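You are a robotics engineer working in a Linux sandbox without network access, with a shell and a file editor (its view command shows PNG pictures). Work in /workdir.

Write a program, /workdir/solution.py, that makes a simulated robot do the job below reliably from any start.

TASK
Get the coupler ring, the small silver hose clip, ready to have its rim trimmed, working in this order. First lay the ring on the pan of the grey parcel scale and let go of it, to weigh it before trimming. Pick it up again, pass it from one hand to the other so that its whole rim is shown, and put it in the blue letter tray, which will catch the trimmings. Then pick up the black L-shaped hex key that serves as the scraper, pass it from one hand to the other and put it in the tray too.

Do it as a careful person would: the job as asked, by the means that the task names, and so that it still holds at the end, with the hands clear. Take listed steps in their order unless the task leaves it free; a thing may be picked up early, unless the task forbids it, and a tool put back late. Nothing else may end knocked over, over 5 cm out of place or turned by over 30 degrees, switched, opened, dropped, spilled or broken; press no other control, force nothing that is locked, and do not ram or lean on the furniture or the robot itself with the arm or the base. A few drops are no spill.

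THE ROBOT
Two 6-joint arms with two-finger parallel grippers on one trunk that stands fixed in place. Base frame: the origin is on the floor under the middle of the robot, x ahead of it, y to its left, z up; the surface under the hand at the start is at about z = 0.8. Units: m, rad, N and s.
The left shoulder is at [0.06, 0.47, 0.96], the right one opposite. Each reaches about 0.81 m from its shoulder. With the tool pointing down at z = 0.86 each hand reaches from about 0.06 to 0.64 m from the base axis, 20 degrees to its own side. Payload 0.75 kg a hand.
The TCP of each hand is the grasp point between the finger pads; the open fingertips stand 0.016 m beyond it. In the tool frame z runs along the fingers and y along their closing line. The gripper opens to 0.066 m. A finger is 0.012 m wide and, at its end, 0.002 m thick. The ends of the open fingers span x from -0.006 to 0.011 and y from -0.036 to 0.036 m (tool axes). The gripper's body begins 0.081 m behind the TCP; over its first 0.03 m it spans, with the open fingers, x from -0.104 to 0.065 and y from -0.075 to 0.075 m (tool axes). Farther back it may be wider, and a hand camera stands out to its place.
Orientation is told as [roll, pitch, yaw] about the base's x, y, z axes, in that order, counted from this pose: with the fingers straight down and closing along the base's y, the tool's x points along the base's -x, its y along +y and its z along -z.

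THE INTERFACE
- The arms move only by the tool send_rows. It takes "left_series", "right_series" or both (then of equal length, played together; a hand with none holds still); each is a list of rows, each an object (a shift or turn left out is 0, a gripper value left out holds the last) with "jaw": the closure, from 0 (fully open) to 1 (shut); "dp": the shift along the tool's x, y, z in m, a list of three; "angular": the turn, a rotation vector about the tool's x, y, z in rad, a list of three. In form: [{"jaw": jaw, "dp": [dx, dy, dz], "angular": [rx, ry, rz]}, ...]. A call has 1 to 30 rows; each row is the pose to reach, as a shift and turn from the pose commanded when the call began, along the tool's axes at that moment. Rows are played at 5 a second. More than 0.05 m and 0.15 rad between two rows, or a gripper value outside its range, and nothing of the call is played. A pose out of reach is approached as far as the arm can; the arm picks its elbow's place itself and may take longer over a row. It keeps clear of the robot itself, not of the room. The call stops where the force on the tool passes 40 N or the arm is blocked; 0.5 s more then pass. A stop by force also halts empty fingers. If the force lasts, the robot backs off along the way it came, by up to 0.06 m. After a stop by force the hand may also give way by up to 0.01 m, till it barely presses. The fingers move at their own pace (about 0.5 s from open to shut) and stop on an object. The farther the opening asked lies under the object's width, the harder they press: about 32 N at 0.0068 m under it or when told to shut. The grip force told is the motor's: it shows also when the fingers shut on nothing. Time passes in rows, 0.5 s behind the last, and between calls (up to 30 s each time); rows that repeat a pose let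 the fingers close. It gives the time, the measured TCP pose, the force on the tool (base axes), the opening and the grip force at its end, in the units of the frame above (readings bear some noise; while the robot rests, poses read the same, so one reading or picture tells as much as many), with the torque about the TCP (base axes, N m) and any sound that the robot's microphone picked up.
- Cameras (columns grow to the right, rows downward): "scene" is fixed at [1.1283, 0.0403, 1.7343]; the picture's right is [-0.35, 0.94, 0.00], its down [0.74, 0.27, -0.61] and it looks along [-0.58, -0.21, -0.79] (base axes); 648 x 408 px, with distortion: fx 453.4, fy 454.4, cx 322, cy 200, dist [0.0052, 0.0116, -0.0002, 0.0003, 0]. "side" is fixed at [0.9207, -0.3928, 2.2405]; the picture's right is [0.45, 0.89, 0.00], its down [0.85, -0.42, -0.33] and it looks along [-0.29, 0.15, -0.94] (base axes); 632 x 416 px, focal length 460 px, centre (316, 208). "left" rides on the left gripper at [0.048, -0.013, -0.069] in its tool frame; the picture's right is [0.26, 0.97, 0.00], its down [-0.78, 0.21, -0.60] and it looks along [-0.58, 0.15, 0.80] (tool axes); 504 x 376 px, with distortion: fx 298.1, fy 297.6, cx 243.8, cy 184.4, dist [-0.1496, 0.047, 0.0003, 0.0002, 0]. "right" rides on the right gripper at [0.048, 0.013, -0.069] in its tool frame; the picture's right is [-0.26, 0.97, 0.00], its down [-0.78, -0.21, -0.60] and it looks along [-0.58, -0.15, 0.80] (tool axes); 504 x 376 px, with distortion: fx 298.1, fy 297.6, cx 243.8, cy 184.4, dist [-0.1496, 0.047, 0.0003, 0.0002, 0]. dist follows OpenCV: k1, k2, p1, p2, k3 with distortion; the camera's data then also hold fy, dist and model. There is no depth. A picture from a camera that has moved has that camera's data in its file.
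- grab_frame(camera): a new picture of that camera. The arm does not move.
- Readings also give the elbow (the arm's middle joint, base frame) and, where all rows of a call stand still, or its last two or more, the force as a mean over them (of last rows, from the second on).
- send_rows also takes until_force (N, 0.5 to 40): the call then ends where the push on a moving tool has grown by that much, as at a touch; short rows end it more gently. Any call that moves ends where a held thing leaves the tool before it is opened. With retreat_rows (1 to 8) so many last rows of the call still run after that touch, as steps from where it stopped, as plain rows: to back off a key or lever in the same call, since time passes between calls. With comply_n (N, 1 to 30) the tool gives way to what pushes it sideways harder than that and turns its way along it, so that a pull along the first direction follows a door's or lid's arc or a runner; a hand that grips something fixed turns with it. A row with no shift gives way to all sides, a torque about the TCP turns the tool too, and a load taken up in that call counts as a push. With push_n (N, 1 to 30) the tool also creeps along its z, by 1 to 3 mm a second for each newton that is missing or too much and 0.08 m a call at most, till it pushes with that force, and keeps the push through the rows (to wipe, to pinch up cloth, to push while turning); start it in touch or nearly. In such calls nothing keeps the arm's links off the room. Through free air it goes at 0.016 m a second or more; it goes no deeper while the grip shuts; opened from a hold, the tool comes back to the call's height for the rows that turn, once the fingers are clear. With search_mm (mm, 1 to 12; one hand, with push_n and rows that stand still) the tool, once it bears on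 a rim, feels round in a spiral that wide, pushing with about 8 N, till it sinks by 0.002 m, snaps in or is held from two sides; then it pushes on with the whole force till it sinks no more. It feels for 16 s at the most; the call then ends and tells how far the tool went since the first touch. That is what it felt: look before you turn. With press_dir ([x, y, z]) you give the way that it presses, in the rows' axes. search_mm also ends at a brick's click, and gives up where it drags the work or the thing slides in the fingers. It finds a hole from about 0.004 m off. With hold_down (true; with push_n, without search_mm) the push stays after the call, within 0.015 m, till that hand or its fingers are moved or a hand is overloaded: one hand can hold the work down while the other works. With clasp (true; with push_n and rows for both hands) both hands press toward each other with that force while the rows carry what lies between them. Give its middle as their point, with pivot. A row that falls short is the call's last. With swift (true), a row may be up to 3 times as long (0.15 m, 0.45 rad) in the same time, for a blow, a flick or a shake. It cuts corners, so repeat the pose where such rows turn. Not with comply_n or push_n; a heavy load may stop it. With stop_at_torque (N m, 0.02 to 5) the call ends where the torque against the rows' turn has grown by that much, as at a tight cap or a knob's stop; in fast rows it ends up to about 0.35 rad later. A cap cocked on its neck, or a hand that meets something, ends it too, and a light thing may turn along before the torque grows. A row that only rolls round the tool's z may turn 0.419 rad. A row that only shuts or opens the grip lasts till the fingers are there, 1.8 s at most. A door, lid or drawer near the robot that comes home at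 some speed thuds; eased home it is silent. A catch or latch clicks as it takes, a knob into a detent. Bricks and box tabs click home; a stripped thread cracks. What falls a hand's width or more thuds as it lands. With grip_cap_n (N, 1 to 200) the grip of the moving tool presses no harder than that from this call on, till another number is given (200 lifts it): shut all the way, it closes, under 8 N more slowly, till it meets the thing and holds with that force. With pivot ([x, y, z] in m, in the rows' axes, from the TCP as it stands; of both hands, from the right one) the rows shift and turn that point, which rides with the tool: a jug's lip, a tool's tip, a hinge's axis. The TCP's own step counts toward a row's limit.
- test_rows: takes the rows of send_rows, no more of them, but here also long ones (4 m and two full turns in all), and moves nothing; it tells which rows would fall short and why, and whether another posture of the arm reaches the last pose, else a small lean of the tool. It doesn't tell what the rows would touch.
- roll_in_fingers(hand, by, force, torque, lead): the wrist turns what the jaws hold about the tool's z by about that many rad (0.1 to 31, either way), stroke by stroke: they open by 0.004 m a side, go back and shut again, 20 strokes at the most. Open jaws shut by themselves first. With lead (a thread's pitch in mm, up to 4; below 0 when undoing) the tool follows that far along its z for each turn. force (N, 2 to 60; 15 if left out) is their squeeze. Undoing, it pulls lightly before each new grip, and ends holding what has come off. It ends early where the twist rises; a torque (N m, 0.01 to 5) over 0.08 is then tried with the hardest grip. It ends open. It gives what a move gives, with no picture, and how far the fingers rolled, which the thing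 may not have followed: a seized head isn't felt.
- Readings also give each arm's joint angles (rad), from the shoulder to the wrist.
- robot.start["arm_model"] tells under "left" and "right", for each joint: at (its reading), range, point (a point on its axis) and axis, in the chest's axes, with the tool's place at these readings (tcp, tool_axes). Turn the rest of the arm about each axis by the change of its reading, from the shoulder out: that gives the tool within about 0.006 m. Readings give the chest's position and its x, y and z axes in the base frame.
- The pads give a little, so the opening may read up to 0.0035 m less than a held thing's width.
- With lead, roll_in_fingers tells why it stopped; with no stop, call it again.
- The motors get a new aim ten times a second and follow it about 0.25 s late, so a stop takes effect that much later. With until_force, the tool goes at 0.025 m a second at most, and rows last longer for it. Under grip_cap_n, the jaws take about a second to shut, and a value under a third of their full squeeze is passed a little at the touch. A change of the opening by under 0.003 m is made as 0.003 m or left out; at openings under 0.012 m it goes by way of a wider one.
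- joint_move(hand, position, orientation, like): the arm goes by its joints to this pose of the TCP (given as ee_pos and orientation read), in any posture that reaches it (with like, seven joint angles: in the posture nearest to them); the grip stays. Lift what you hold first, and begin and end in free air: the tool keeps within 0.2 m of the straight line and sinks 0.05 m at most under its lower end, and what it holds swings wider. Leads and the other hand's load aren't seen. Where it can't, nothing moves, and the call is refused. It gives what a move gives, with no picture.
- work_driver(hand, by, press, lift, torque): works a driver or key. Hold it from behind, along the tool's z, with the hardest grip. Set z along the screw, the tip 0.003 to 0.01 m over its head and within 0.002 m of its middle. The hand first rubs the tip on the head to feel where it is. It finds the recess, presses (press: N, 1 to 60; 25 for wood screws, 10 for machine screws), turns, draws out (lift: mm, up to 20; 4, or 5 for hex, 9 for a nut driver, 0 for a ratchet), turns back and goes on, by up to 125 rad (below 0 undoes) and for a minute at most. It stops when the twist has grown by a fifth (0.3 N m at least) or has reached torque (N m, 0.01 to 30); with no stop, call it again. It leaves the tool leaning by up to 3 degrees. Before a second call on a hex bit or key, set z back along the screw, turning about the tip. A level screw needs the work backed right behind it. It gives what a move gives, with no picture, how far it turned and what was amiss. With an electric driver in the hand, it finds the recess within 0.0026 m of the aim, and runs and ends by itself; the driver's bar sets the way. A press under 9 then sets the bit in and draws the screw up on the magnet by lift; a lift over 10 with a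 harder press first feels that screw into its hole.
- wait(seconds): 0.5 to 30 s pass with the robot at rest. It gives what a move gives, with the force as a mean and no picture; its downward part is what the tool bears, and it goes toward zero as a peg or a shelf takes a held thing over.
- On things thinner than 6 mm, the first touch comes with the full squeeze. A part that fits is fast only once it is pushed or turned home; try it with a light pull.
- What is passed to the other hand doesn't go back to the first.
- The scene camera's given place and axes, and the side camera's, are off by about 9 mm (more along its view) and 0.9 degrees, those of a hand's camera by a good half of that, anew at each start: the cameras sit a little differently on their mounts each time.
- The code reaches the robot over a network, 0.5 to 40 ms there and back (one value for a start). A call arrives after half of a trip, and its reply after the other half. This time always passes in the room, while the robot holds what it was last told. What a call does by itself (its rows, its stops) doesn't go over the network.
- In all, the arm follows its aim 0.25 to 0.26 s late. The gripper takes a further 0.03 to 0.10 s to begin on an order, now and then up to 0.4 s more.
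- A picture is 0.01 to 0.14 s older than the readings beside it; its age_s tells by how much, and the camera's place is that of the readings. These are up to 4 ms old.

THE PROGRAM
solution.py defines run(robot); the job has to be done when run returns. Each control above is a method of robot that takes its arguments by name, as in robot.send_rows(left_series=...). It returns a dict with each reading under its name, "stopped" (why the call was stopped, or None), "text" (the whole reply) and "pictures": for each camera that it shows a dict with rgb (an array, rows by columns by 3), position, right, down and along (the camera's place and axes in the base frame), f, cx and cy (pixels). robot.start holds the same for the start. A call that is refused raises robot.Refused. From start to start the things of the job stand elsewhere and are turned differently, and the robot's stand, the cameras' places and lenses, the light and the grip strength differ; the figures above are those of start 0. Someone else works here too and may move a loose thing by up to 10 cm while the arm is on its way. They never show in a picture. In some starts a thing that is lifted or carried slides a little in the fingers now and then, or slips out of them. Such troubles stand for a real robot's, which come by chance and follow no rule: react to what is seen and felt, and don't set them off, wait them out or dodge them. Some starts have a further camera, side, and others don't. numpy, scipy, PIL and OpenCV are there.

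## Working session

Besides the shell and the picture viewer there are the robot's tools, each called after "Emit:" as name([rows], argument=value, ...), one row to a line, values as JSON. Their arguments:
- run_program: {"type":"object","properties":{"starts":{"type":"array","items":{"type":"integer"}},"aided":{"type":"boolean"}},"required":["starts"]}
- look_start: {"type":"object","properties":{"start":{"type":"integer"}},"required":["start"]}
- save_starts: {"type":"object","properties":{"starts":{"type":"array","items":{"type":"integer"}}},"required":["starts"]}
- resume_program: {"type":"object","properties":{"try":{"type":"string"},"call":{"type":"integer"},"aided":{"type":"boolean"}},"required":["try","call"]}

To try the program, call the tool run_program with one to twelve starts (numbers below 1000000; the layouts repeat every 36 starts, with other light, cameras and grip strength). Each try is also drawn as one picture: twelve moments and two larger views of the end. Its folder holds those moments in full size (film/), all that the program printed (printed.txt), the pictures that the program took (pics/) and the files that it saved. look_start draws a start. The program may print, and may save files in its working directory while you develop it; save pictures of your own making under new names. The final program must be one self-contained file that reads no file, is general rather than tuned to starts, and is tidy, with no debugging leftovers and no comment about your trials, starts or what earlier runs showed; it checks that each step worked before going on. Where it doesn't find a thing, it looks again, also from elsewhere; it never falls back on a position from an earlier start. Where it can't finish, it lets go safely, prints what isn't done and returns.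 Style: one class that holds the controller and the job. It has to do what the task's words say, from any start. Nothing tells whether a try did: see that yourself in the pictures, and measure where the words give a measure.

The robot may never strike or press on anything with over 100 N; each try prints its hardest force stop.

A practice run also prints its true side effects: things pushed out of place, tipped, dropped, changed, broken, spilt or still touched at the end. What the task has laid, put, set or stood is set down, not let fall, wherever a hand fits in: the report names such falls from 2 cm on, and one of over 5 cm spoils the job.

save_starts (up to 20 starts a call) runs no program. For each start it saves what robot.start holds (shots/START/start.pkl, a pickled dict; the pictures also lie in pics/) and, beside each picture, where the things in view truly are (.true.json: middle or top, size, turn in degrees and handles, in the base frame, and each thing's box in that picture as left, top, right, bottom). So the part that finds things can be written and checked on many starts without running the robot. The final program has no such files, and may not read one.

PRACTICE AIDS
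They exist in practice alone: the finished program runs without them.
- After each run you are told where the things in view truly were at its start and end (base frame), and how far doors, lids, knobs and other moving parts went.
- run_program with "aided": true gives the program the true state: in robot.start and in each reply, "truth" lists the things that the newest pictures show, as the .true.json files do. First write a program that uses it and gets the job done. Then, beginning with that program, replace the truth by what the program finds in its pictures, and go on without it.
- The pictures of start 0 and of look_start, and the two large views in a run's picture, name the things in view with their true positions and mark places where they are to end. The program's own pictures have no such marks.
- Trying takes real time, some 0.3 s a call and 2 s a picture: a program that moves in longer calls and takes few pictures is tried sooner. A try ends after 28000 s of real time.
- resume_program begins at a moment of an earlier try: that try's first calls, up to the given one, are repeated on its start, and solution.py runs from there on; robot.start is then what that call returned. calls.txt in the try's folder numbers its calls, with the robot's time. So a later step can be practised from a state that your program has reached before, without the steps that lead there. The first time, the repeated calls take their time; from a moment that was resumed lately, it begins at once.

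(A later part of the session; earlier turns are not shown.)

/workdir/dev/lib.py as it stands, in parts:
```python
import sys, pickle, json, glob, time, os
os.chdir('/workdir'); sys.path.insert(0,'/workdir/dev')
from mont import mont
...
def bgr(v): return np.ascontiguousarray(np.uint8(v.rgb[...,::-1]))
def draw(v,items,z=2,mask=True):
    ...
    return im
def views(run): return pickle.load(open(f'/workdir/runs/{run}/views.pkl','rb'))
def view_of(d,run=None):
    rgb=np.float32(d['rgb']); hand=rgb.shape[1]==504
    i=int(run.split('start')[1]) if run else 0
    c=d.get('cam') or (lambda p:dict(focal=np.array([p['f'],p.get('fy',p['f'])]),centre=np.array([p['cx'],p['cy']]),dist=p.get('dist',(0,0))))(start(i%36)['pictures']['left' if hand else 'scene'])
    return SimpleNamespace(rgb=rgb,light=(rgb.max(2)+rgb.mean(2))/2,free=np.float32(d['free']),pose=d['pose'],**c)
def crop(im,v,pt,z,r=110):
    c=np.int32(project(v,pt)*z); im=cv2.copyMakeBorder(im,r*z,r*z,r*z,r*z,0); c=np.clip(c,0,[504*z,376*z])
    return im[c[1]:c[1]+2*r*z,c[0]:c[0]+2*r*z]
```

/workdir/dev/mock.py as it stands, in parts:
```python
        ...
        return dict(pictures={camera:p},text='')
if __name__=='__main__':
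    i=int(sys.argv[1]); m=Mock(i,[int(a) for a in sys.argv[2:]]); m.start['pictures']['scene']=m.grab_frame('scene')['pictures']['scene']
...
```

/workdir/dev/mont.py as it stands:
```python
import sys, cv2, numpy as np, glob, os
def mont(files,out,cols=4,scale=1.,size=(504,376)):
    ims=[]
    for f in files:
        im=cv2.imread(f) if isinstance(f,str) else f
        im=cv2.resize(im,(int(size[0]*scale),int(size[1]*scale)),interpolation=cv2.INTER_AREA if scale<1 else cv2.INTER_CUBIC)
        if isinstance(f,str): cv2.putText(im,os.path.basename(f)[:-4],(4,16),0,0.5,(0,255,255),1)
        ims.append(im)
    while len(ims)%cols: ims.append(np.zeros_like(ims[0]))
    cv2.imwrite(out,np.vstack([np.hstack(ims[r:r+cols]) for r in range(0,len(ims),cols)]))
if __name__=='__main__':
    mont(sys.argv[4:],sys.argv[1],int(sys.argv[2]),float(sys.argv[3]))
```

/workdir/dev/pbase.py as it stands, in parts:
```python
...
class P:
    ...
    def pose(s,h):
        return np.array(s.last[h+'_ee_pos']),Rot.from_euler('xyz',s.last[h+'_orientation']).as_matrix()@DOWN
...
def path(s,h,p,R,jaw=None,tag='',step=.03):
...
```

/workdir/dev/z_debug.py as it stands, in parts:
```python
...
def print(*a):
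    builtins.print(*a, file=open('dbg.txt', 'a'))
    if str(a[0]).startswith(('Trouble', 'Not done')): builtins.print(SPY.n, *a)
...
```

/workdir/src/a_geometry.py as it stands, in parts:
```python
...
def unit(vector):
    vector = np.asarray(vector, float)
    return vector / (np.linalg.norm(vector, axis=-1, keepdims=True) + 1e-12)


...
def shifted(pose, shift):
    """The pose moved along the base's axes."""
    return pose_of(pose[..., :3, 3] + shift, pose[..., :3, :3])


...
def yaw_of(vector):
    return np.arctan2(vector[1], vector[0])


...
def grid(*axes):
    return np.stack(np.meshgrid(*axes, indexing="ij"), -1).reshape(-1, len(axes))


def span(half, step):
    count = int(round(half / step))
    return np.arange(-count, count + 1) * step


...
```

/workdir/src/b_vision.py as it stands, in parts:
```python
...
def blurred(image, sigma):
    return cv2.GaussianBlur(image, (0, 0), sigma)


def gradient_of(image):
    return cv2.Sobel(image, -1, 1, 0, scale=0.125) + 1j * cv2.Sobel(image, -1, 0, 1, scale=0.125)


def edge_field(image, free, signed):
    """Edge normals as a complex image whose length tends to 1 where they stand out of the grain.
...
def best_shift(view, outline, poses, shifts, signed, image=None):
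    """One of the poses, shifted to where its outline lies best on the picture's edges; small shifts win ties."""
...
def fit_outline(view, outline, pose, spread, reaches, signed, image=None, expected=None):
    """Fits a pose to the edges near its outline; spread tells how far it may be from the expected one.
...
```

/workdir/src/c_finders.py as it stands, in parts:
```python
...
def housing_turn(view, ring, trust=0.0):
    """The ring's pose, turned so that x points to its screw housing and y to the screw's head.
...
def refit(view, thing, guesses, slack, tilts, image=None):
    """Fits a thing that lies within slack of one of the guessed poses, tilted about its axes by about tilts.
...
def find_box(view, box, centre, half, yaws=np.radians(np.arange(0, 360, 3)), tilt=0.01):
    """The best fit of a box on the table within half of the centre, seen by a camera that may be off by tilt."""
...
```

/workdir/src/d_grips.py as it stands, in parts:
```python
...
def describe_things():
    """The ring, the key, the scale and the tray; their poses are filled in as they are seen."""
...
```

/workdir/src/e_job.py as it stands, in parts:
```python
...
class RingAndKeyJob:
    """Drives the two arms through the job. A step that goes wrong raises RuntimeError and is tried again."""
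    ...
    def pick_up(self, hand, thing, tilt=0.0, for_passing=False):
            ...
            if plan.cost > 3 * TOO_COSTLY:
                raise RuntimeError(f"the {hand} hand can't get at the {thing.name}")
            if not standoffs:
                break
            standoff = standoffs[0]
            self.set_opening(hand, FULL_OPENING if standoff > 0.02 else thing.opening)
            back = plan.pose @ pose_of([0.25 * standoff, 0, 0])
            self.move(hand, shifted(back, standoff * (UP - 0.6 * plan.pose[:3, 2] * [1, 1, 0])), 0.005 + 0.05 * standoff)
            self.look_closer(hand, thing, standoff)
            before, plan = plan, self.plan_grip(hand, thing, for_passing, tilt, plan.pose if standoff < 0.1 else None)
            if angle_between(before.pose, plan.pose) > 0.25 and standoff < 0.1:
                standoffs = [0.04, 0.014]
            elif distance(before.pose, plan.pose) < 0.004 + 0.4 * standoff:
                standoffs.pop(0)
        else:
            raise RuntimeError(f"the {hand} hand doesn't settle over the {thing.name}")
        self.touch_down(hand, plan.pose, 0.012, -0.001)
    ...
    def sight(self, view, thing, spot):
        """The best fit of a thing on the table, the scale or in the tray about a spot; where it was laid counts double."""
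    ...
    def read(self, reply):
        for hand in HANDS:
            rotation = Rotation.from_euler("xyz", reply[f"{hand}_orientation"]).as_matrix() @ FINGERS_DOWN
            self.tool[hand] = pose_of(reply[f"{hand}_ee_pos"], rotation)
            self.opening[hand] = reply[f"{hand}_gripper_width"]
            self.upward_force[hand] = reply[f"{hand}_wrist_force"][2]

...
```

View /workdir/v/a.png

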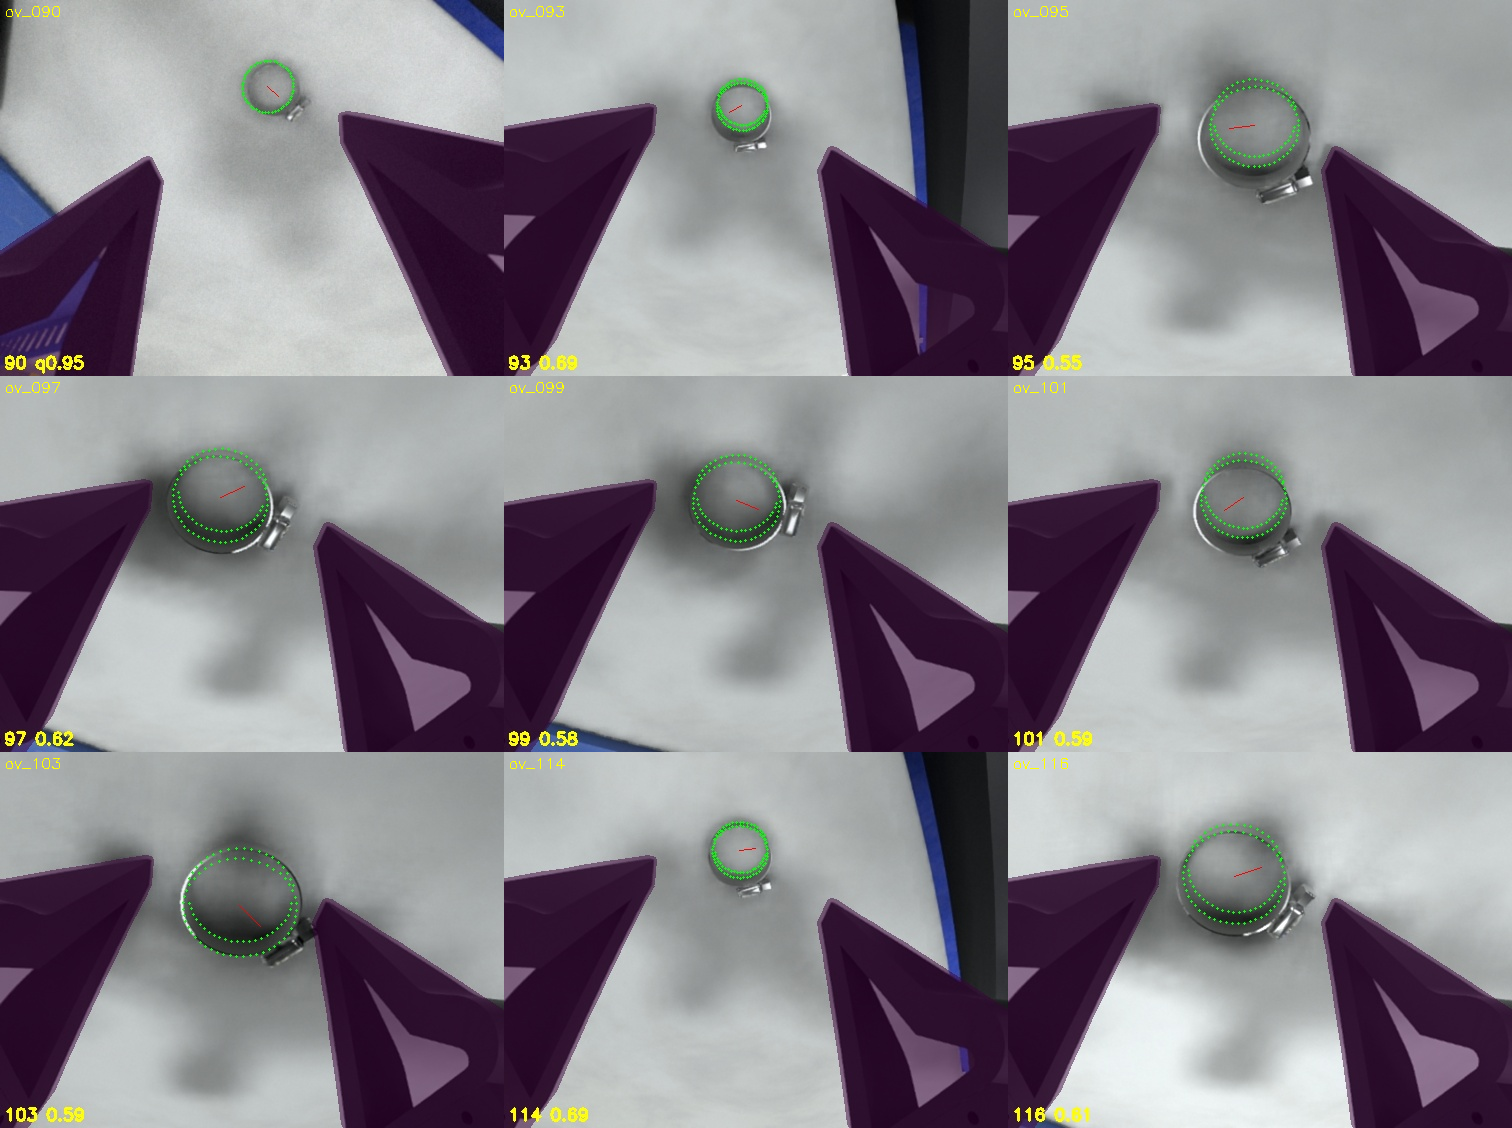

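```bash
cd /workdir; sed -n 1,276p src/b_vision.py | grep -n "^def " ; sed -n '/^def edge_field/,/^def thin_lines/p;/^def ring_outline/,/^def key_axis/p;/^def outline_pixels/,/^def mask_fingers/p' src/b_vision.py
```

```text
4:def make_view(picture, mount=None):
16:def through_lens(view, x, y, z):
24:def project(view, points):
28:def pixel_size(view, point):
32:def sample(image, pixels, order=1):
36:def blurred(image, sigma):
40:def gradient_of(image):
44:def edge_field(image, free, signed):
60:def thin_lines(view, place):
67:def flatten(view, image, plane, half, step):
76:def correlate(image, kernel):
80:def peaks(score, count, gap):
99:def seen_from(eye, points, tangents, outward):
104:def finger_corners(side, opening):
112:def finger_outline(eye, opening):
123:def ring_outline(eye):
138:def key_axis(step=0.003):
147:def key_outline(eye):
164:def box_outline(eye, size, heights):
175:def scale_outline(eye):
179:def tray_outline(eye):
183:def outline_pixels(view, pose, outline):
189:def edge_match(field, pixels, normals, signed):
195:def best_shift(view, outline, poses, shifts, signed, image=None):
214:def fit_outline(view, outline, pose, spread, reaches, signed, image=None, expected=None):
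250:def mask_fingers(view, tool, opening):
263:def camera_mount(picture, tool, opening):
def edge_field(image, free, signed):
    """Edge normals as a complex image whose length tends to 1 where they stand out of the grain.

    Unsigned, it has the doubled angle and answers to thin lines as well as to steps.
    """
    smooth = blurred(image, 0.7)
    field = gradient_of(smooth)
    if not signed:
        xx, xy, yy = (cv2.Sobel(smooth, -1, 2 - k, k, scale=0.25) for k in range(3))
        field = field ** 2 + 1.5 * (xx - yy + 2j * xy) * (xx + yy)
    size = np.abs(field) if signed else np.sqrt(np.abs(field))
    grain = 2 * np.median(size[free > 0]) + 0.6 if free.any() else 1.0
    contrast = np.hypot(cv2.dilate(size, np.ones((3, 3))), grain)
    return field / contrast ** (1 if signed else 2) * cv2.erode(free, np.ones((5, 5)))


def thin_lines(view, place):
def ring_outline(eye):
    """The ring lies about its middle, with its axis along z."""
    angles = np.linspace(0, 2 * np.pi, 48, endpoint=False)
    outward = np.column_stack([np.cos(angles), np.sin(angles), 0 * angles])
    rise = np.sign(eye[2]) * RING_BAND / 2 * UP
    near = outward @ eye > RING_RADIUS
    lower = outward * (RING_RADIUS + np.where(near, 0.5, -0.5)[:, None] * RING_WALL) - rise
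    at_rim = lower + (eye - lower) * (2 * rise[2] / (eye[2] + rise[2]))
    shown = near | (np.hypot(at_rim[:, 0], at_rim[:, 1]) < RING_RADIUS - 0.0015)
    shown &= np.linalg.norm(np.cross(unit(lower - eye), unit(outward * RING_RADIUS + rise - eye)), axis=1) > 0.012
    points = np.vstack([outward * RING_RADIUS + rise, lower[shown]])
    outward = np.vstack([outward, outward[shown]])
    return seen_from(eye, points, np.cross(UP, outward), outward)


def key_axis(step=0.003):
def outline_pixels(view, pose, outline):
    points, outside = outline(to_local(pose, view.pose[:3, 3]))
    pixels = project(view, to_base(pose, points))
    return points, pixels, unit(project(view, to_base(pose, outside)) - pixels)


def edge_match(field, pixels, normals, signed):
    """How well an edge field agrees with outward normals: brighter outside if signed, else either way."""
    normals = normals[..., 0] + 1j * normals[..., 1]
    return (sample(field, pixels) * np.conj(normals if signed else normals ** 2)).real


def best_shift(view, outline, poses, shifts, signed, image=None):
    """One of the poses, shifted to where its outline lies best on the picture's edges; small shifts win ties."""
    field = edge_field(view.light if image is None else image, view.free, signed)
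    middle = to_base(poses[0], outline_pixels(view, poses[0], outline)[0].mean(0))
    field = blurred(np.dstack([field.real, field.imag]), max(0.7, 0.0007 / pixel_size(view, middle)))
    size, scores = (shifts ** 2).sum(1), []
    parts = np.array_split(np.float32(shifts @ view.pose[:3, :3]), len(shifts) // 1000 + 1)
    for pose in poses:
        points, _, normals = outline_pixels(view, pose, outline)
        points = np.float32(to_local(view.pose, to_base(pose, points)))
        normals = (normals @ [1, 1j]) ** (1 if signed else 2)
        weights = np.float32(np.column_stack([normals.real, normals.imag])).ravel() / len(normals)
        matches = [cv2.remap(field, *through_lens(view, *(part.T[:, :, None] + points.T[:, None])), cv2.INTER_LINEAR)
                   .reshape(len(part), -1) @ weights for part in parts]
        scores.append(np.concatenate(matches) * (1 - 0.2 * size / size.max()))
    which, where = np.unravel_index(np.argmax(scores), np.shape(scores))
    return shifted(poses[which], shifts[where])


def fit_outline(view, outline, pose, spread, reaches, signed, image=None, expected=None):
    """Fits a pose to the edges near its outline; spread tells how far it may be from the expected one.

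    The result has the pose, the share of the outline that is in view and how well that share is borne out.
    """
    field = edge_field(view.light if image is None else image, view.free, signed)
    expected = pose if expected is None else expected
    stiffness = 1 / np.asarray(spread) ** 2
    for reach in reaches:
        points, pixels, normals = outline_pixels(view, pose, outline)
        steps = span(reach + 2, 0.5)
        match = edge_match(field, pixels[:, None] + steps[:, None] * normals[:, None], normals[:, None], signed)
        match = gaussian_filter1d(match, 2.0, axis=1)
        best = np.clip((match * np.exp(-0.3 * (steps / reach) ** 2)).argmax(1), 1, len(steps) - 2)
        before, at, after = (match[np.arange(len(best)), best + k] for k in (-1, 0, 1))
        between = np.clip((after - before) / np.maximum(4 * at - 2 * before - 2 * after, 1e-6), -2, 2)
        targets = pixels + (steps[best] + 0.5 * between)[:, None] * normals
        strength = np.clip(at, 0, 1) ** 2
        for _ in range(4):
            pixels = project(view, to_base(pose, points))
            misses = ((targets - pixels) * normals).sum(1)
            nudges = [np.tile(axis, (len(points), 1)) for axis in np.eye(3)] + [np.cross(axis, points) for axis in np.eye(3)]
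            slopes = np.array([((project(view, to_base(pose, points + 1e-4 * nudge)) - pixels) * normals).sum(1) * 1e4
                               for nudge in nudges])
            weights = strength / (1 + (2.5 * misses / reach) ** 2) ** 2 / max(1.0, reach / 2) ** 2
            back = np.linalg.inv(pose) @ expected
            step = np.linalg.solve(slopes * weights @ slopes.T + np.diag(stiffness),
                                   slopes @ (weights * misses) + stiffness * np.r_[back[:3, 3], rotation_vector(back[:3, :3])])
            pose = pose @ pose_of(step[:3], turn(*step[3:]))
    points, pixels, normals = outline_pixels(view, pose, outline)
    shown = sample(cv2.erode(view.free, np.ones((5, 5))), pixels, 0) > 0
    match = edge_match(field, pixels[:, None] + span(1, 1)[:, None] * normals[:, None], normals[:, None], signed)
    return SimpleNamespace(pose=pose, shown=shown.mean(), support=match.max(1)[shown].mean() if shown.any() else 0.0,
                           points=points, match=match.max(1) * shown)


def mask_fingers(view, tool, opening):
```

```bash
cd /workdir; cat > /tmp/t.py <<'EOF'
import sys; sys.path.insert(0,'/workdir/dev')
from lib import *
ring=describe_things()[0]
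V={d['n']:d for d in views('015_start13') if d['what']=='ring'}
ims=[]
for n in (93,95,101,114):
    d=V[n]; v=view_of(d)
    along=unit(d['fit'][:3,3]-v.pose[:3,3]); best=[]
    for dz in np.arange(-0.06,0.021,0.005):
        g=shifted(d['fit'],along*dz)
        right=unit(np.cross(v.pose[:3,1],along))
        sh=grid(span(.009,.001),span(.009,.001),[0.])@[right,np.cross(along,right),along]
        p=best_shift(v,ring_outline,g[None],sh,False)
        f=fit_outline(v,ring_outline,p,[.002]*3+[.04,.04,.1],(3,2),False)
        best.append((f.support,f.pose))
        print(n,'%.0f sup %.2f z %.1f'%(dz*1e3,f.support,f.pose[2,3]*1e3),end=' | ')
    print()
    ims.append(crop(cv2.resize(bgr(v),None,fx=3,fy=3,interpolation=cv2.INTER_CUBIC),v,d['fit'][:3,3],3,75))
    F=edge_field(v.light,v.free,False)
    ims.append(crop(cv2.resize(np.uint8(np.dstack([np.abs(F)]*3)*255),None,fx=3,fy=3),v,d['fit'][:3,3],3,75))
cv2.imwrite('v/a.png',np.vstack([np.hstack(ims[0::2]),np.hstack(ims[1::2])]))
EOF
python3 /tmp/t.py
```

```text
93 -60 sup 0.60 z 828.6 | 93 -55 sup 0.60 z 823.9 | 93 -50 sup 0.59 z 819.5 | 93 -45 sup 0.62 z 814.7 | 93 -40 sup 0.64 z 810.5 | 93 -35 sup 0.63 z 805.8 | 93 -30 sup 0.63 z 801.2 | 93 -25 sup 0.65 z 796.5 | 93 -20 sup 0.65 z 792.0 | 93 -15 sup 0.68 z 786.1 | 93 -10 sup 0.68 z 781.8 | 93 -5 sup 0.69 z 777.2 | 93 -0 sup 0.68 z 772.3 | 93 5 sup 0.71 z 768.4 | 93 10 sup 0.71 z 763.9 | 93 15 sup 0.71 z 759.3 | 93 20 sup 0.69 z 754.4 | 
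95 -60 sup 0.31 z 835.1 | 95 -55 sup 0.37 z 830.3 | 95 -50 sup 0.38 z 826.0 | 95 -45 sup 0.42 z 820.0 | 95 -40 sup 0.45 z 816.3 | 95 -35 sup 0.50 z 812.4 | 95 -30 sup 0.54 z 808.3 | 95 -25 sup 0.59 z 803.9 | 95 -20 sup 0.56 z 799.3 | 95 -15 sup 0.58 z 794.8 | 95 -10 sup 0.54 z 788.4 | 95 -5 sup 0.55 z 785.3 | 95 -0 sup 0.55 z 780.2 | 95 5 sup 0.50 z 775.8 | 95 10 sup 0.48 z 772.2 | 95 15 sup 0.46 z 767.3 | 95 20 sup 0.42 z 762.7 | 
101 -60 sup 0.31 z 847.2 | 101 -55 sup 0.32 z 843.0 | 101 -50 sup 0.37 z 839.0 | 101 -45 sup 0.41 z 835.7 | 101 -40 sup 0.41 z 830.1 | 101 -35 sup 0.42 z 823.7 | 101 -30 sup 0.48 z 819.3 | 101 -25 sup 0.51 z 815.2 | 101 -20 sup 0.55 z 810.0 | 101 -15 sup 0.59 z 804.9 | 101 -10 sup 0.62 z 802.2 | 101 -5 sup 0.60 z 796.8 | 101 -0 sup 0.59 z 791.6 | 101 5 sup 0.60 z 787.5 | 101 10 sup 0.59 z 782.5 | 101 15 sup 0.60 z 777.7 | 101 20 sup 0.59 z 774.2 | 
114 -60 sup 0.57 z 834.5 | 114 -55 sup 0.61 z 830.5 | 114 -50 sup 0.62 z 825.3 | 114 -45 sup 0.62 z 819.9 | 114 -40 sup 0.62 z 815.4 | 114 -35 sup 0.65 z 811.2 | 114 -30 sup 0.67 z 806.5 | 114 -25 sup 0.67 z 801.8 | 114 -20 sup 0.67 z 797.5 | 114 -15 sup 0.67 z 792.5 | 114 -10 sup 0.68 z 787.5 | 114 -5 sup 0.71 z 782.8 | 114 -0 sup 0.70 z 777.6 | 114 5 sup 0.71 z 773.9 | 114 10 sup 0.70 z 768.4 | 114 15 sup 0.70 z 764.4 | 114 20 sup 0.69 z 759.6 | 
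```

View /workdir/v/a.png

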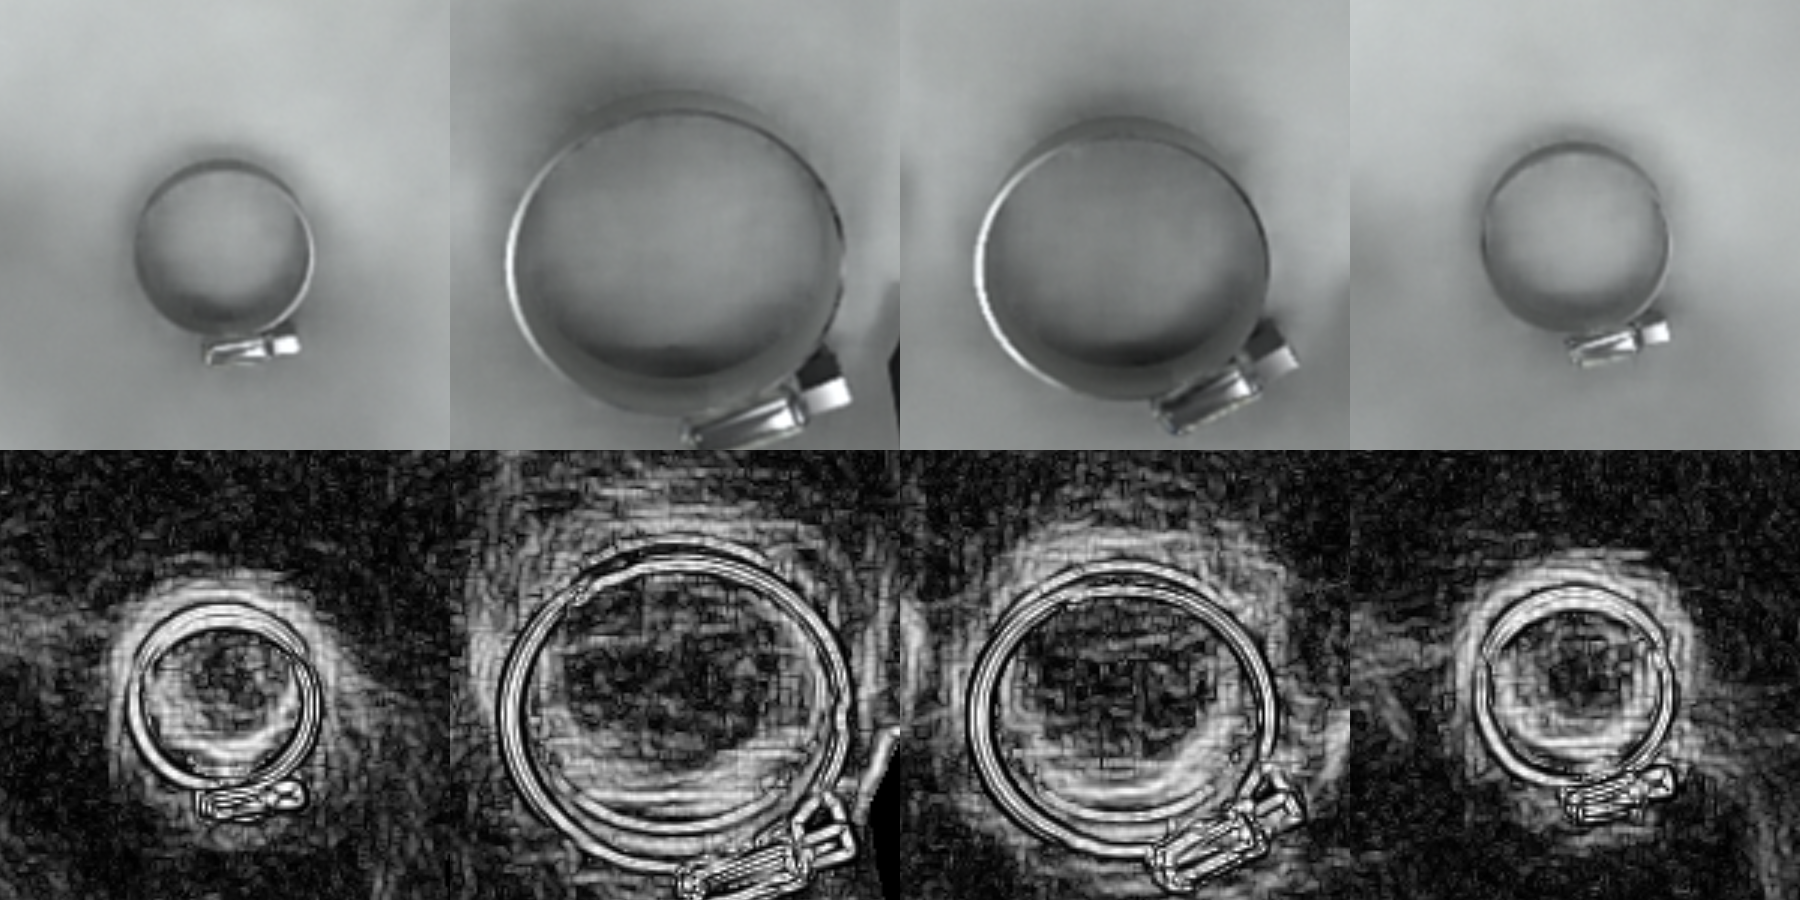

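```bash
cd /workdir; cat > dev/t_soft.py <<'EOF'
import sys; sys.path.insert(0,'/workdir/dev')
import lib
from lib import *
import re
def make(sig,k):
    def edge_field(image, free, signed):
        smooth = blurred(image, 0.7)
        field = gradient_of(smooth)
        if not signed:
            if k: field = field*np.clip(1 - k*np.abs(gradient_of(blurred(image, sig))) / (np.abs(field) + 1e-6), 0, 1)
            xx, xy, yy = (cv2.Sobel(smooth, -1, 2 - k_, k_, scale=0.25) for k_ in range(3))
            field = field ** 2 + 1.5 * (xx - yy + 2j * xy) * (xx + yy)
        size = np.abs(field) if signed else np.sqrt(np.abs(field))
        grain = 2 * np.median(size[free > 0]) + 0.6 if free.any() else 1.0
        contrast = np.hypot(cv2.dilate(size, np.ones((3, 3))), grain)
        return field / contrast ** (1 if signed else 2) * cv2.erode(free, np.ones((5, 5)))
    return edge_field
if __name__=='__main__':
    ring=describe_things()[0]; opts=[eval(a) for a in sys.argv[2:]]; R=[]
    for run in sorted(glob.glob('runs/'+sys.argv[1])):
        run=run[5:]
        if not os.path.exists(f'runs/{run}/views.pkl'): continue
        who={int(m[1]):m[2] for m in re.finditer(r'\[(\d+)\] (look_closer|look_at_hold|watch) ring',open(f'runs/{run}/dbg.txt').read())}
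        for d in views(run):
            if d['kind']!='refit' or d['what']!='ring' or who.get(d['n'])!='look_closer' or 'slack' not in d: continue
            v=view_of(d,run); row=[]
            for o in opts:
                lib.edge_field=make(*o)
                f=refit(v,ring,d['guesses'],d['slack'],d['tilts'])
                floor=.824 if min(abs(t['middle'][2]-.824) if 'middle' in t else 1 for t in d['truth'] if 'clip' in t['name'] or 'ring' in t['name'] or 1)<-1 else 0
                H=housing_turn(v,f.pose)
                row.append((f.pose[:3,3],f.support,yaw_of(H[:3,0])))
            R.append((run,d['n'],d['slack'],d['expected'][:3,3],row))
    pickle.dump(R,open('/tmp/soft.pkl','wb')); print(len(R))
EOF
time python3 dev/t_soft.py '01[345]_*' '(3,0)' '(3,1)' '(4,1)' 2>&1 | tail -5
```

```text
227
real	1m26.476s
user	1m22.463s
sys	0m4.142s
```

```bash
cd /workdir; cat > /tmp/u.py <<'EOF'
import pickle,numpy as np
np.set_printoptions(precision=2,suppress=True,linewidth=200)
R=pickle.load(open('/tmp/soft.pkl','rb'))
n=len(R[0][4])
for lo,hi in((.03,1),(.015,.03),(0,.015)):
    S=[r for r in R if lo<r[2]<=hi]
    for k in range(n):
        z=np.array([r[4][k][0][2] for r in S])*1e3; sup=np.array([r[4][k][1] for r in S])
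        ez=np.array([r[3][2] for r in S])*1e3
        dz=z-ez
        print('slack',lo,hi,'opt',k,len(S),'dz rms %.1f >12: %d'%(dz.std(),(abs(dz)>12).sum()),'sup pct',np.percentile(sup,[0,3,10,50,90]))
for r in R:
    P=np.array([x[0] for x in r[4]])
    if np.ptp(P,axis=0).max()>.005 or min(x[1] for x in r[4])<.36: print(r[0],r[1],'%.3f'%r[2],'exp z %.0f'%(r[3][2]*1e3),' | '.join('%s %.2f %.0f'%(((x[0]-r[3])*1e3).round(0),x[1],np.degrees(x[2])) for x in r[4]))
EOF
python3 /tmp/u.py
```

```text
slack 0.03 1 opt 0 80 dz rms 8.9 >12: 9 sup pct [0.24 0.27 0.34 0.64 0.71]
slack 0.03 1 opt 1 80 dz rms 6.1 >12: 3 sup pct [0.18 0.23 0.31 0.57 0.64]
slack 0.03 1 opt 2 80 dz rms 6.4 >12: 4 sup pct [0.18 0.24 0.32 0.6  0.65]
slack 0.015 0.03 opt 0 82 dz rms 6.8 >12: 10 sup pct [0.1  0.16 0.38 0.59 0.71]
slack 0.015 0.03 opt 1 82 dz rms 7.8 >12: 15 sup pct [0.07 0.1  0.37 0.55 0.65]
slack 0.015 0.03 opt 2 82 dz rms 7.5 >12: 14 sup pct [0.07 0.1  0.38 0.56 0.67]
slack 0 0.015 opt 0 65 dz rms 2.8 >12: 1 sup pct [0.17 0.33 0.4  0.59 0.72]
slack 0 0.015 opt 1 65 dz rms 3.1 >12: 1 sup pct [0.16 0.33 0.37 0.54 0.66]
slack 0 0.015 opt 2 65 dz rms 3.1 >12: 1 sup pct [0.15 0.31 0.39 0.55 0.68]
013_start0 202 0.044 exp z 806 [ 9. -9. -1.] 0.24 76 | [ 12. -11.  -1.] 0.23 80 | [ 10. -10.  -4.] 0.23 24
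013_start0 220 0.044 exp z 824 [13. -9.  1.] 0.25 68 | [14. -9.  1.] 0.24 68 | [14. -9.  1.] 0.24 68
013_start0 314 0.044 exp z 806 [ 22.  19. -12.] 0.30 84 | [16. -0. -5.] 0.31 -80 | [16. -0. -5.] 0.32 -80
013_start0 319 0.044 exp z 824 [ 26.  -9. -23.] 0.33 -96 | [-1. -5. -6.] 0.27 172 | [-1. -5. -6.] 0.27 172
013_start0 388 0.044 exp z 824 [-11.  17.   4.] 0.27 88 | [ 1. -6. -6.] 0.18 148 | [ 1. -7. -6.] 0.18 156
013_start0 416 0.044 exp z 824 [14. -9.  1.] 0.26 72 | [14. -9.  1.] 0.25 72 | [14. -9.  1.] 0.25 72
013_start0 499 0.044 exp z 824 [ -8. -10.   6.] 0.30 60 | [ -5. -10.  -2.] 0.23 -124 | [ -5. -10.  -2.] 0.23 -124
013_start0 534 0.044 exp z 824 [-12. -15.  -8.] 0.34 -76 | [-12. -15.  -8.] 0.32 172 | [-12. -15.  -8.] 0.33 171
013_start0 600 0.044 exp z 806 [ 7. -8. -7.] 0.34 -96 | [ 7. -7. -5.] 0.33 -100 | [ 7. -7. -7.] 0.34 -96
013_start0 605 0.044 exp z 806 [-23.   6. -19.] 0.34 176 | [-6. -6. -7.] 0.29 -100 | [-6. -6. -7.] 0.30 -100
013_start0 680 0.044 exp z 806 [5. 4. 3.] 0.29 -104 | [  4. -52.  16.] 0.24 -108 | [  4. -52.  17.] 0.24 40
013_start5 19 0.021 exp z 797 [12. 21.  1.] 0.16 84 | [13. 19.  2.] 0.13 88 | [ 7. 14. -3.] 0.14 91
013_start6 17 0.044 exp z 806 [  0.  -8. -21.] 0.56 -48 | [-1. -6. -5.] 0.53 -52 | [-1. -6. -5.] 0.54 -52
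013_start6 21 0.021 exp z 805 [-3.  0.  6.] 0.52 -48 | [1. 1. 1.] 0.54 -52 | [1. 1. 1.] 0.54 -52
013_start6 63 0.021 exp z 824 [10.  9.  9.] 0.31 -16 | [-1. 10.  6.] 0.07 -96 | [ 0. 11.  8.] 0.09 -160
014_start12 43 0.011 exp z 802 [-1.  7.  8.] 0.17 72 | [2. 4. 8.] 0.16 84 | [1. 5. 8.] 0.15 84
014_start12 50 0.021 exp z 795 [-2. -2.  7.] 0.42 -116 | [6. 3. 2.] 0.43 -124 | [6. 3. 2.] 0.46 -124
014_start15 60 0.021 exp z 823 [ 2. 14. -3.] 0.17 172 | [-15.   8.   2.] 0.12 -136 | [-15.   8.   2.] 0.12 -136
014_start17 14 0.044 exp z 806 [-28.  -5.  -5.] 0.65 -96 | [-27. -11. -10.] 0.61 -93 | [-27. -11. -11.] 0.62 -93
014_start17 17 0.021 exp z 801 [ 14. -10.   3.] 0.16 -172 | [ 12. -11.   8.] 0.09 -4 | [ 12. -10.   7.] 0.09 0
014_start17 22 0.044 exp z 806 [ 21. -19.  -0.] 0.55 -88 | [ 16. -26.  12.] 0.55 -95 | [ 16. -26.  12.] 0.57 -95
015_start13 93 0.044 exp z 806 [  8.  15. -33.] 0.69 4 | [4. 9. 2.] 0.62 72 | [3. 8. 4.] 0.62 72
015_start13 95 0.021 exp z 773 [-4.  2.  7.] 0.55 -36 | [-7. -1. 21.] 0.44 56 | [-7. -1. 21.] 0.46 56
015_start13 99 0.021 exp z 796 [ 0. -1.  1.] 0.58 56 | [-3. -0. 13.] 0.57 68 | [-3. -0. 13.] 0.57 68
015_start13 101 0.021 exp z 797 [-1.  2. -5.] 0.59 -16 | [-3.  1. 13.] 0.61 68 | [-3.  1. 13.] 0.61 68
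015_start13 106 0.021 exp z 805 [ -1.  -1. -12.] 0.64 156 | [-2. -2.  4.] 0.65 68 | [-2. -2.  4.] 0.66 68
015_start13 108 0.011 exp z 792 [-0.  4.  1.] 0.57 8 | [ 1.  4. 10.] 0.47 72 | [ 1.  4. 11.] 0.48 72
015_start13 114 0.044 exp z 806 [  1.   6. -27.] 0.69 152 | [-2.  1. -1.] 0.55 72 | [-2.  1. -1.] 0.58 72
015_start13 118 0.021 exp z 796 [-4. -1.  8.] 0.54 56 | [-2. -1. 13.] 0.57 68 | [-2. -1. 13.] 0.58 68
015_start13 120 0.021 exp z 804 [ 1. -1. -1.] 0.62 76 | [ 2. -1.  6.] 0.61 68 | [ 2. -1.  6.] 0.61 68
015_start13 122 0.011 exp z 803 [ 4.  4. -7.] 0.58 40 | [0. 2. 7.] 0.63 68 | [1. 2. 6.] 0.64 68
015_start13 134 0.044 exp z 806 [  2.   8. -37.] 0.73 -12 | [-3.  2. -1.] 0.57 72 | [-4. -0.  3.] 0.60 72
015_start13 136 0.021 exp z 769 [ -2. -16.  18.] 0.47 68 | [-5. -9. 24.] 0.41 56 | [ -6. -11.  22.] 0.38 40
015_start13 138 0.021 exp z 787 [ 0. 13.  6.] 0.58 120 | [-5.  8. 22.] 0.61 64 | [-0. 13.  6.] 0.50 88
015_start13 141 0.021 exp z 793 [ -6. -13.  -2.] 0.65 56 | [-6. -7. 11.] 0.59 64 | [-6. -7. 10.] 0.61 64
015_start16 14 0.044 exp z 806 [-3. -5. -3.] 0.74 168 | [ 3. -0.  7.] 0.62 168 | [ 3. -1.  5.] 0.64 172
015_start18 16 0.044 exp z 806 [ -2. -12.  -6.] 0.61 -84 | [-1. -5.  4.] 0.53 -84 | [-0. -5.  4.] 0.55 -84
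015_start21 17 0.021 exp z 807 [ 4. -2. -8.] 0.47 76 | [ -4. -10.   4.] 0.53 60 | [ -4. -10.   4.] 0.54 60
015_start21 19 0.011 exp z 799 [-4. -4.  4.] 0.42 0 | [-4. -5.  4.] 0.36 0 | [-6. -7.  7.] 0.44 56
015_start23 47 0.011 exp z 801 [0. 2. 1.] 0.36 55 | [1. 1. 1.] 0.37 79 | [1. 2. 1.] 0.36 15
015_start23 66 0.044 exp z 806 [  7. -11.  -7.] 0.49 27 | [10. -4. -9.] 0.40 20 | [10. -4. -9.] 0.39 20
015_start23 68 0.021 exp z 799 [ 2. -6.  4.] 0.41 15 | [ 3. -2.  2.] 0.31 11 | [ 3. -2.  2.] 0.32 11
015_start23 70 0.011 exp z 803 [-1.  3. -1.] 0.33 55 | [-1.  2. -1.] 0.31 19 | [-1.  3. -1.] 0.31 19
015_start23 80 0.044 exp z 806 [ 15.  -3. -15.] 0.48 100 | [ 8. -7. -9.] 0.44 24 | [ 13.  -5. -13.] 0.44 28
015_start23 84 0.011 exp z 802 [-1.  0.  1.] 0.38 -100 | [ 2. -3. -0.] 0.35 112 | [-1.  1.  0.] 0.38 8
015_start23 106 0.011 exp z 802 [ 3. -3.  9.] 0.33 59 | [ 3. -3.  9.] 0.33 59 | [-1.  1. -0.] 0.30 55
015_start23 119 0.021 exp z 798 [ 4. -1. -0.] 0.31 67 | [ 1. -6.  5.] 0.39 7 | [ 1. -7.  5.] 0.39 7
015_start23 150 0.044 exp z 806 [ 5.  9. -0.] 0.63 -76 | [ 4. 12.  9.] 0.57 -76 | [ 4. 12.  8.] 0.59 -76
015_start24 59 0.044 exp z 824 [  3.  -3. -22.] 0.60 24 | [-2. -2. -3.] 0.58 24 | [-2. -2. -3.] 0.59 24
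015_start25 16 0.021 exp z 804 [-3. 10. -7.] 0.10 115 | [ 4.  9. -4.] 0.08 127 | [ 4. 13. -4.] 0.07 131
```

```bash
cd /workdir; cat > dev/t_soft2.py <<'EOF'
import sys; sys.path.insert(0,'/workdir/dev')
import lib,re
from lib import *
from t_soft import make
ring,key,scale,tray=describe_things(); opts=[(3,0),(4,1)]; R=[]
kinds=sys.argv[2].split(',')
for run in sorted(glob.glob('runs/'+sys.argv[1])):
    run=run[5:]
    if not os.path.exists(f'runs/{run}/views.pkl'): continue
    who={int(m[1]):m[2] for m in re.finditer(r'\[(\d+)\] (look_closer|look_at_hold|watch) ring',open(f'runs/{run}/dbg.txt').read())}
    V=views(run); sp=[d['fit'] for d in V if d['what']=='scale']
    for d in V:
        kind=who.get(d['n']) if d['kind']=='refit' else d['kind']
        if kind not in kinds or d['what'] in('key','tray') : continue
        if d['kind']=='refit' and 'slack' not in d: continue
        if d['kind']=='box' and 'args' not in d: continue
        v=view_of(d,run); row=[]
        for o in opts:
            lib.edge_field=make(*o)
            if d['kind']=='refit': f=refit(v,ring,d['guesses'],d['slack'],d['tilts']); q=f.support
            elif kind=='box': f=find_box(v,scale,*d['args']); q=f.support
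            else:
                scale.pose=sp[1]; ring.laid=False; ring.pose=np.eye(4)
                f=RingAndKeyJob.sight(SimpleNamespace(scale=scale,ring=ring),v,ring,d['spot']); q=f.quality
            row.append((f.pose,q))
        R.append((run,d['n'],kind,d['truth'],row,v.rgb.shape[1]))
pickle.dump(R,open('/tmp/soft_%s.pkl'%kinds[0],'wb')); print(len(R))
EOF
(time python3 dev/t_soft2.py '01[345]_*' look_at_hold,watch,box) 2>&1 | tail -5 & (time python3 dev/t_soft2.py '01[345]_*' sight) 2>&1 | tail -5; wait; python3 -c "
import pickle
R=pickle.load(open('/tmp/soft_sight.pkl','rb')); print(R[0][3])"
```

```text
318

real	4m17.839s
user	3m46.975s
sys	0m1.257s
351

real	6m50.384s
user	8m19.239s
sys	0m4.947s
[{'name': 'hose clip', 'centre': [0.337, 0.019, 0.806], 'size': [0.042, 0.049, 0.012], 'yaw': -90.0, 'tilt': 0, 'foot_top_z': [0.8, 0.812]}, {'name': 'parcel scale pan', 'top': [0.353, -0.27, 0.818], 'size': [0.146, 0.14], 'yaw': -90.0}, {'name': 'rack letter tray', 'top': [0.751, -0.181, 0.804], 'size': [0.24, 0.33], 'yaw': 48.0}, {'name': 'hex key', 'centre': [0.303, -0.105, 0.802], 'size': [0.095, 0.036, 0.005], 'yaw': -147.0, 'tilt': 0, 'foot_top_z': [0.8, 0.805], 'handles': [[0.303, -0.087, 0.802]]}, {'name': 'parcel scale tare button', 'centre': [0.249, -0.325, 0.819], 'handles': [[0.249, -0.325, 0.821]], 'moves': 'slides', 'axis': [0.0, 0.0, -1.0], 'now': -0.0, 'shut_open': [0.0, 0.002]}, {'name': 'parcel scale', 'centre': [0.335, -0.27, 0.809], 'size': [0.17, 0.22, 0.018], 'yaw': -90.0, 'tilt': 0, 'foot_top_z': [0.8, 0.818]}]
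```

```bash
cd /workdir; cat > /tmp/u.py <<'EOF'
import pickle,numpy as np
np.set_printoptions(precision=2,suppress=True,linewidth=200)
R=pickle.load(open('/tmp/soft_look_at_hold.pkl','rb'))
for kind,w in(('look_at_hold',504),('watch',504),('box',504),('box',648)):
    S=[r for r in R if r[2]==kind and (r[5]==504)==(w==504)]
    for k in(0,1): print(kind,w,k,len(S),np.percentile([r[4][k][1] for r in S],[0,3,10,50,90]))
    for r in S:
        d=np.linalg.norm(r[4][0][0][:3,3]-r[4][1][0][:3,3])
        if d>.005: print('   ',r[0],r[1],'%.0f mm'%(d*1e3),'%.2f %.2f'%(r[4][0][1],r[4][1][1]))
R=pickle.load(open('/tmp/soft_sight.pkl','rb'))
for k in(0,1):
    T,F=[],[]
    for r in R:
        t=[t for t in r[3] if t['name']=='hose clip']
        ok=t and np.linalg.norm(np.array(t[0]['centre'])[:2]-r[4][k][0][:2,3])<.04
        (T if ok else F).append((round(float(r[4][k][1]),2),r[0][2:].replace('start',''),r[1]))
    print(k,len(T),len(F)); print(' true',sorted(T)[:16]); print(' false',sorted(F)[::-1][:14], np.percentile([f[0] for f in F],[50,75,90]))
EOF
python3 /tmp/u.py
```

```text
look_at_hold 504 0 145 [0.33 0.5  0.56 0.69 0.78]
look_at_hold 504 1 145 [0.38 0.47 0.53 0.66 0.74]
    014_start0 150 7 mm 0.33 0.38
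watch 504 0 75 [0.56 0.58 0.61 0.67 0.73]
watch 504 1 75 [0.52 0.56 0.58 0.64 0.69]
    014_start0 154 5 mm 0.56 0.58
    015_start16 79 9 mm 0.72 0.73
box 504 0 53 [0.64 0.66 0.7  0.78 0.9 ]
box 504 1 53 [0.6  0.61 0.66 0.74 0.84]
    013_start11 10 20 mm 0.93 0.87
    013_start6 10 18 mm 0.66 0.62
    014_start13 10 14 mm 0.84 0.77
    015_start13 10 12 mm 0.84 0.75
    015_start18 10 31 mm 0.83 0.67
    015_start20 10 18 mm 0.88 0.82
    015_start21 10 6 mm 0.91 0.83
    015_start22 10 25 mm 0.91 0.75
box 648 0 45 [0.53 0.57 0.69 0.78 0.84]
box 648 1 45 [0.52 0.54 0.63 0.74 0.79]
    015_start23 4 10 mm 0.69 0.67
0 141 210
 true [(0.11, '3_0', 564), (0.29, '3_0', 337), (0.29, '5_21', 51), (0.3, '5_24', 54), (0.31, '5_24', 57), (0.35, '4_15', 63), (0.35, '5_21', 49), (0.37, '3_5', 58), (0.41, '3_5', 60), (0.46, '4_12', 115), (0.47, '3_11', 86), (0.47, '5_13', 90), (0.47, '5_25', 55), (0.48, '4_15', 13), (0.49, '3_0', 98), (0.49, '3_0', 250)]
 false [(0.38, '3_0', 460), (0.36, '3_0', 196), (0.33, '3_0', 493), (0.33, '3_0', 154), (0.32, '3_0', 673), (0.32, '3_0', 594), (0.32, '3_0', 443), (0.32, '3_0', 383), (0.32, '3_0', 216), (0.3, '3_0', 377), (0.29, '3_0', 602), (0.28, '3_0', 412), (0.27, '3_0', 204), (0.27, '3_0', 144)] [0.12 0.17 0.25]
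1 143 208
 true [(0.26, '5_21', 51), (0.29, '3_0', 337), (0.29, '5_24', 57), (0.31, '5_24', 54), (0.35, '5_21', 49), (0.36, '3_5', 58), (0.37, '4_15', 63), (0.4, '3_5', 60), (0.42, '3_0', 321), (0.45, '3_0', 536), (0.45, '3_0', 607), (0.45, '5_13', 90), (0.46, '3_11', 86), (0.46, '4_12', 115), (0.46, '4_15', 13), (0.46, '5_25', 55)]
 false [(0.34, '3_0', 196), (0.32, '3_0', 493), (0.3, '3_0', 673), (0.3, '3_0', 594), (0.3, '3_0', 383), (0.27, '3_0', 192), (0.25, '3_0', 602), (0.25, '3_0', 443), (0.24, '3_0', 628), (0.24, '3_0', 543), (0.24, '3_0', 521), (0.23, '3_0', 675), (0.23, '3_0', 624), (0.23, '3_0', 460)] [0.11 0.19 0.22]
```

```bash
cd /workdir; cat > /tmp/u.py <<'EOF'
import pickle,numpy as np
np.set_printoptions(precision=0,suppress=True,linewidth=200)
R=pickle.load(open('/tmp/soft_look_at_hold.pkl','rb'))
E=[]
for r in R:
    if r[2]=='box' and r[5]==504:
        t=[t for t in r[3] if t['name']=='parcel scale']
        if not t: continue
        c=np.array(t[0]['centre'])-[0,0,.009]
        e=[(x[0][:3,3]-c)*1e3 for x in r[4]]; E.append(e)
        if np.linalg.norm(e[0]-e[1])>5: print(r[0],r[1],e[0],e[1],'%.2f %.2f'%(r[4][0][1],r[4][1][1]))
E=np.array(E); print(np.sqrt((E**2).mean(0)))
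EOF
python3 /tmp/u.py
```

```text
013_start11 10 [  8. -10.  -3.] [ 15. -25. -13.] 0.93 0.87
013_start6 10 [ -1. -13.   6.] [ 10. -12.  -8.] 0.66 0.62
014_start13 10 [-28. -32.  17.] [-20. -41.  10.] 0.84 0.77
015_start13 10 [-28. -21.  20.] [-21. -28.  14.] 0.84 0.75
015_start18 10 [  3. -10.   9.] [ 18. -31.  -7.] 0.83 0.67
015_start20 10 [-8.  8.  1.] [ -0.  -5. -10.] 0.88 0.82
015_start21 10 [-9.  1. -2.] [-5. -2. -5.] 0.91 0.83
015_start22 10 [-4. -3. -2.] [  7. -20. -16.] 0.91 0.75
[[12. 12.  8.]
 [12. 14.  8.]]
```

```bash
cd /workdir; cat > /tmp/u.py <<'EOF'
import sys; sys.path.insert(0,'/workdir/dev')
from lib import *
R=pickle.load(open('/tmp/soft_look_at_hold.pkl','rb')); ims=[]
for run in ('015_start18','015_start22','015_start13','013_start6'):
    r=[r for r in R if r[0]==run and r[1]==10 and r[2]=='box'][0]
    v=view_of([d for d in views(run) if d['n']==10][0],run)
    ims.append(draw(v,[(r[4][0][0],scale_outline,(0,255,0)),(r[4][1][0],scale_outline,(0,0,255))],2,False)[:600])
cv2.imwrite('v/a.png',np.vstack([np.hstack(ims[:2]),np.hstack(ims[2:])]))
EOF
python3 /tmp/u.py; sed -n '/^def box_outline/,/^def outline_pixels/p' src/b_vision.py
```

```text
def box_outline(eye, size, heights):
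    """The silhouette of a box on z = 0 with sides of these heights, without its corners."""
    parts = []
    for (axis, way), height in zip(product((0, 1), (-1, 1)), heights):
        outward, along = np.eye(3)[axis] * way, np.eye(3)[1 - axis]
        points = outward * size[axis] / 2 + np.linspace(-1, 1, 20)[:, None] * along * (size[1 - axis] / 2 - 0.02)
        facing = outward @ eye > size[axis] / 2
        parts.append(seen_from(eye, points + (0 if facing else height) * UP, along, outward))
    return tuple(np.vstack(part) for part in zip(*parts))


def scale_outline(eye):
    return box_outline(eye, SCALE_SIZE, [SCALE_SIZE[2]] * 4)


def tray_outline(eye):
    return box_outline(eye, TRAY_SIZE, [TRAY_FLOOR] + [TRAY_SIZE[2]] * 3)


def outline_pixels(view, pose, outline):
```

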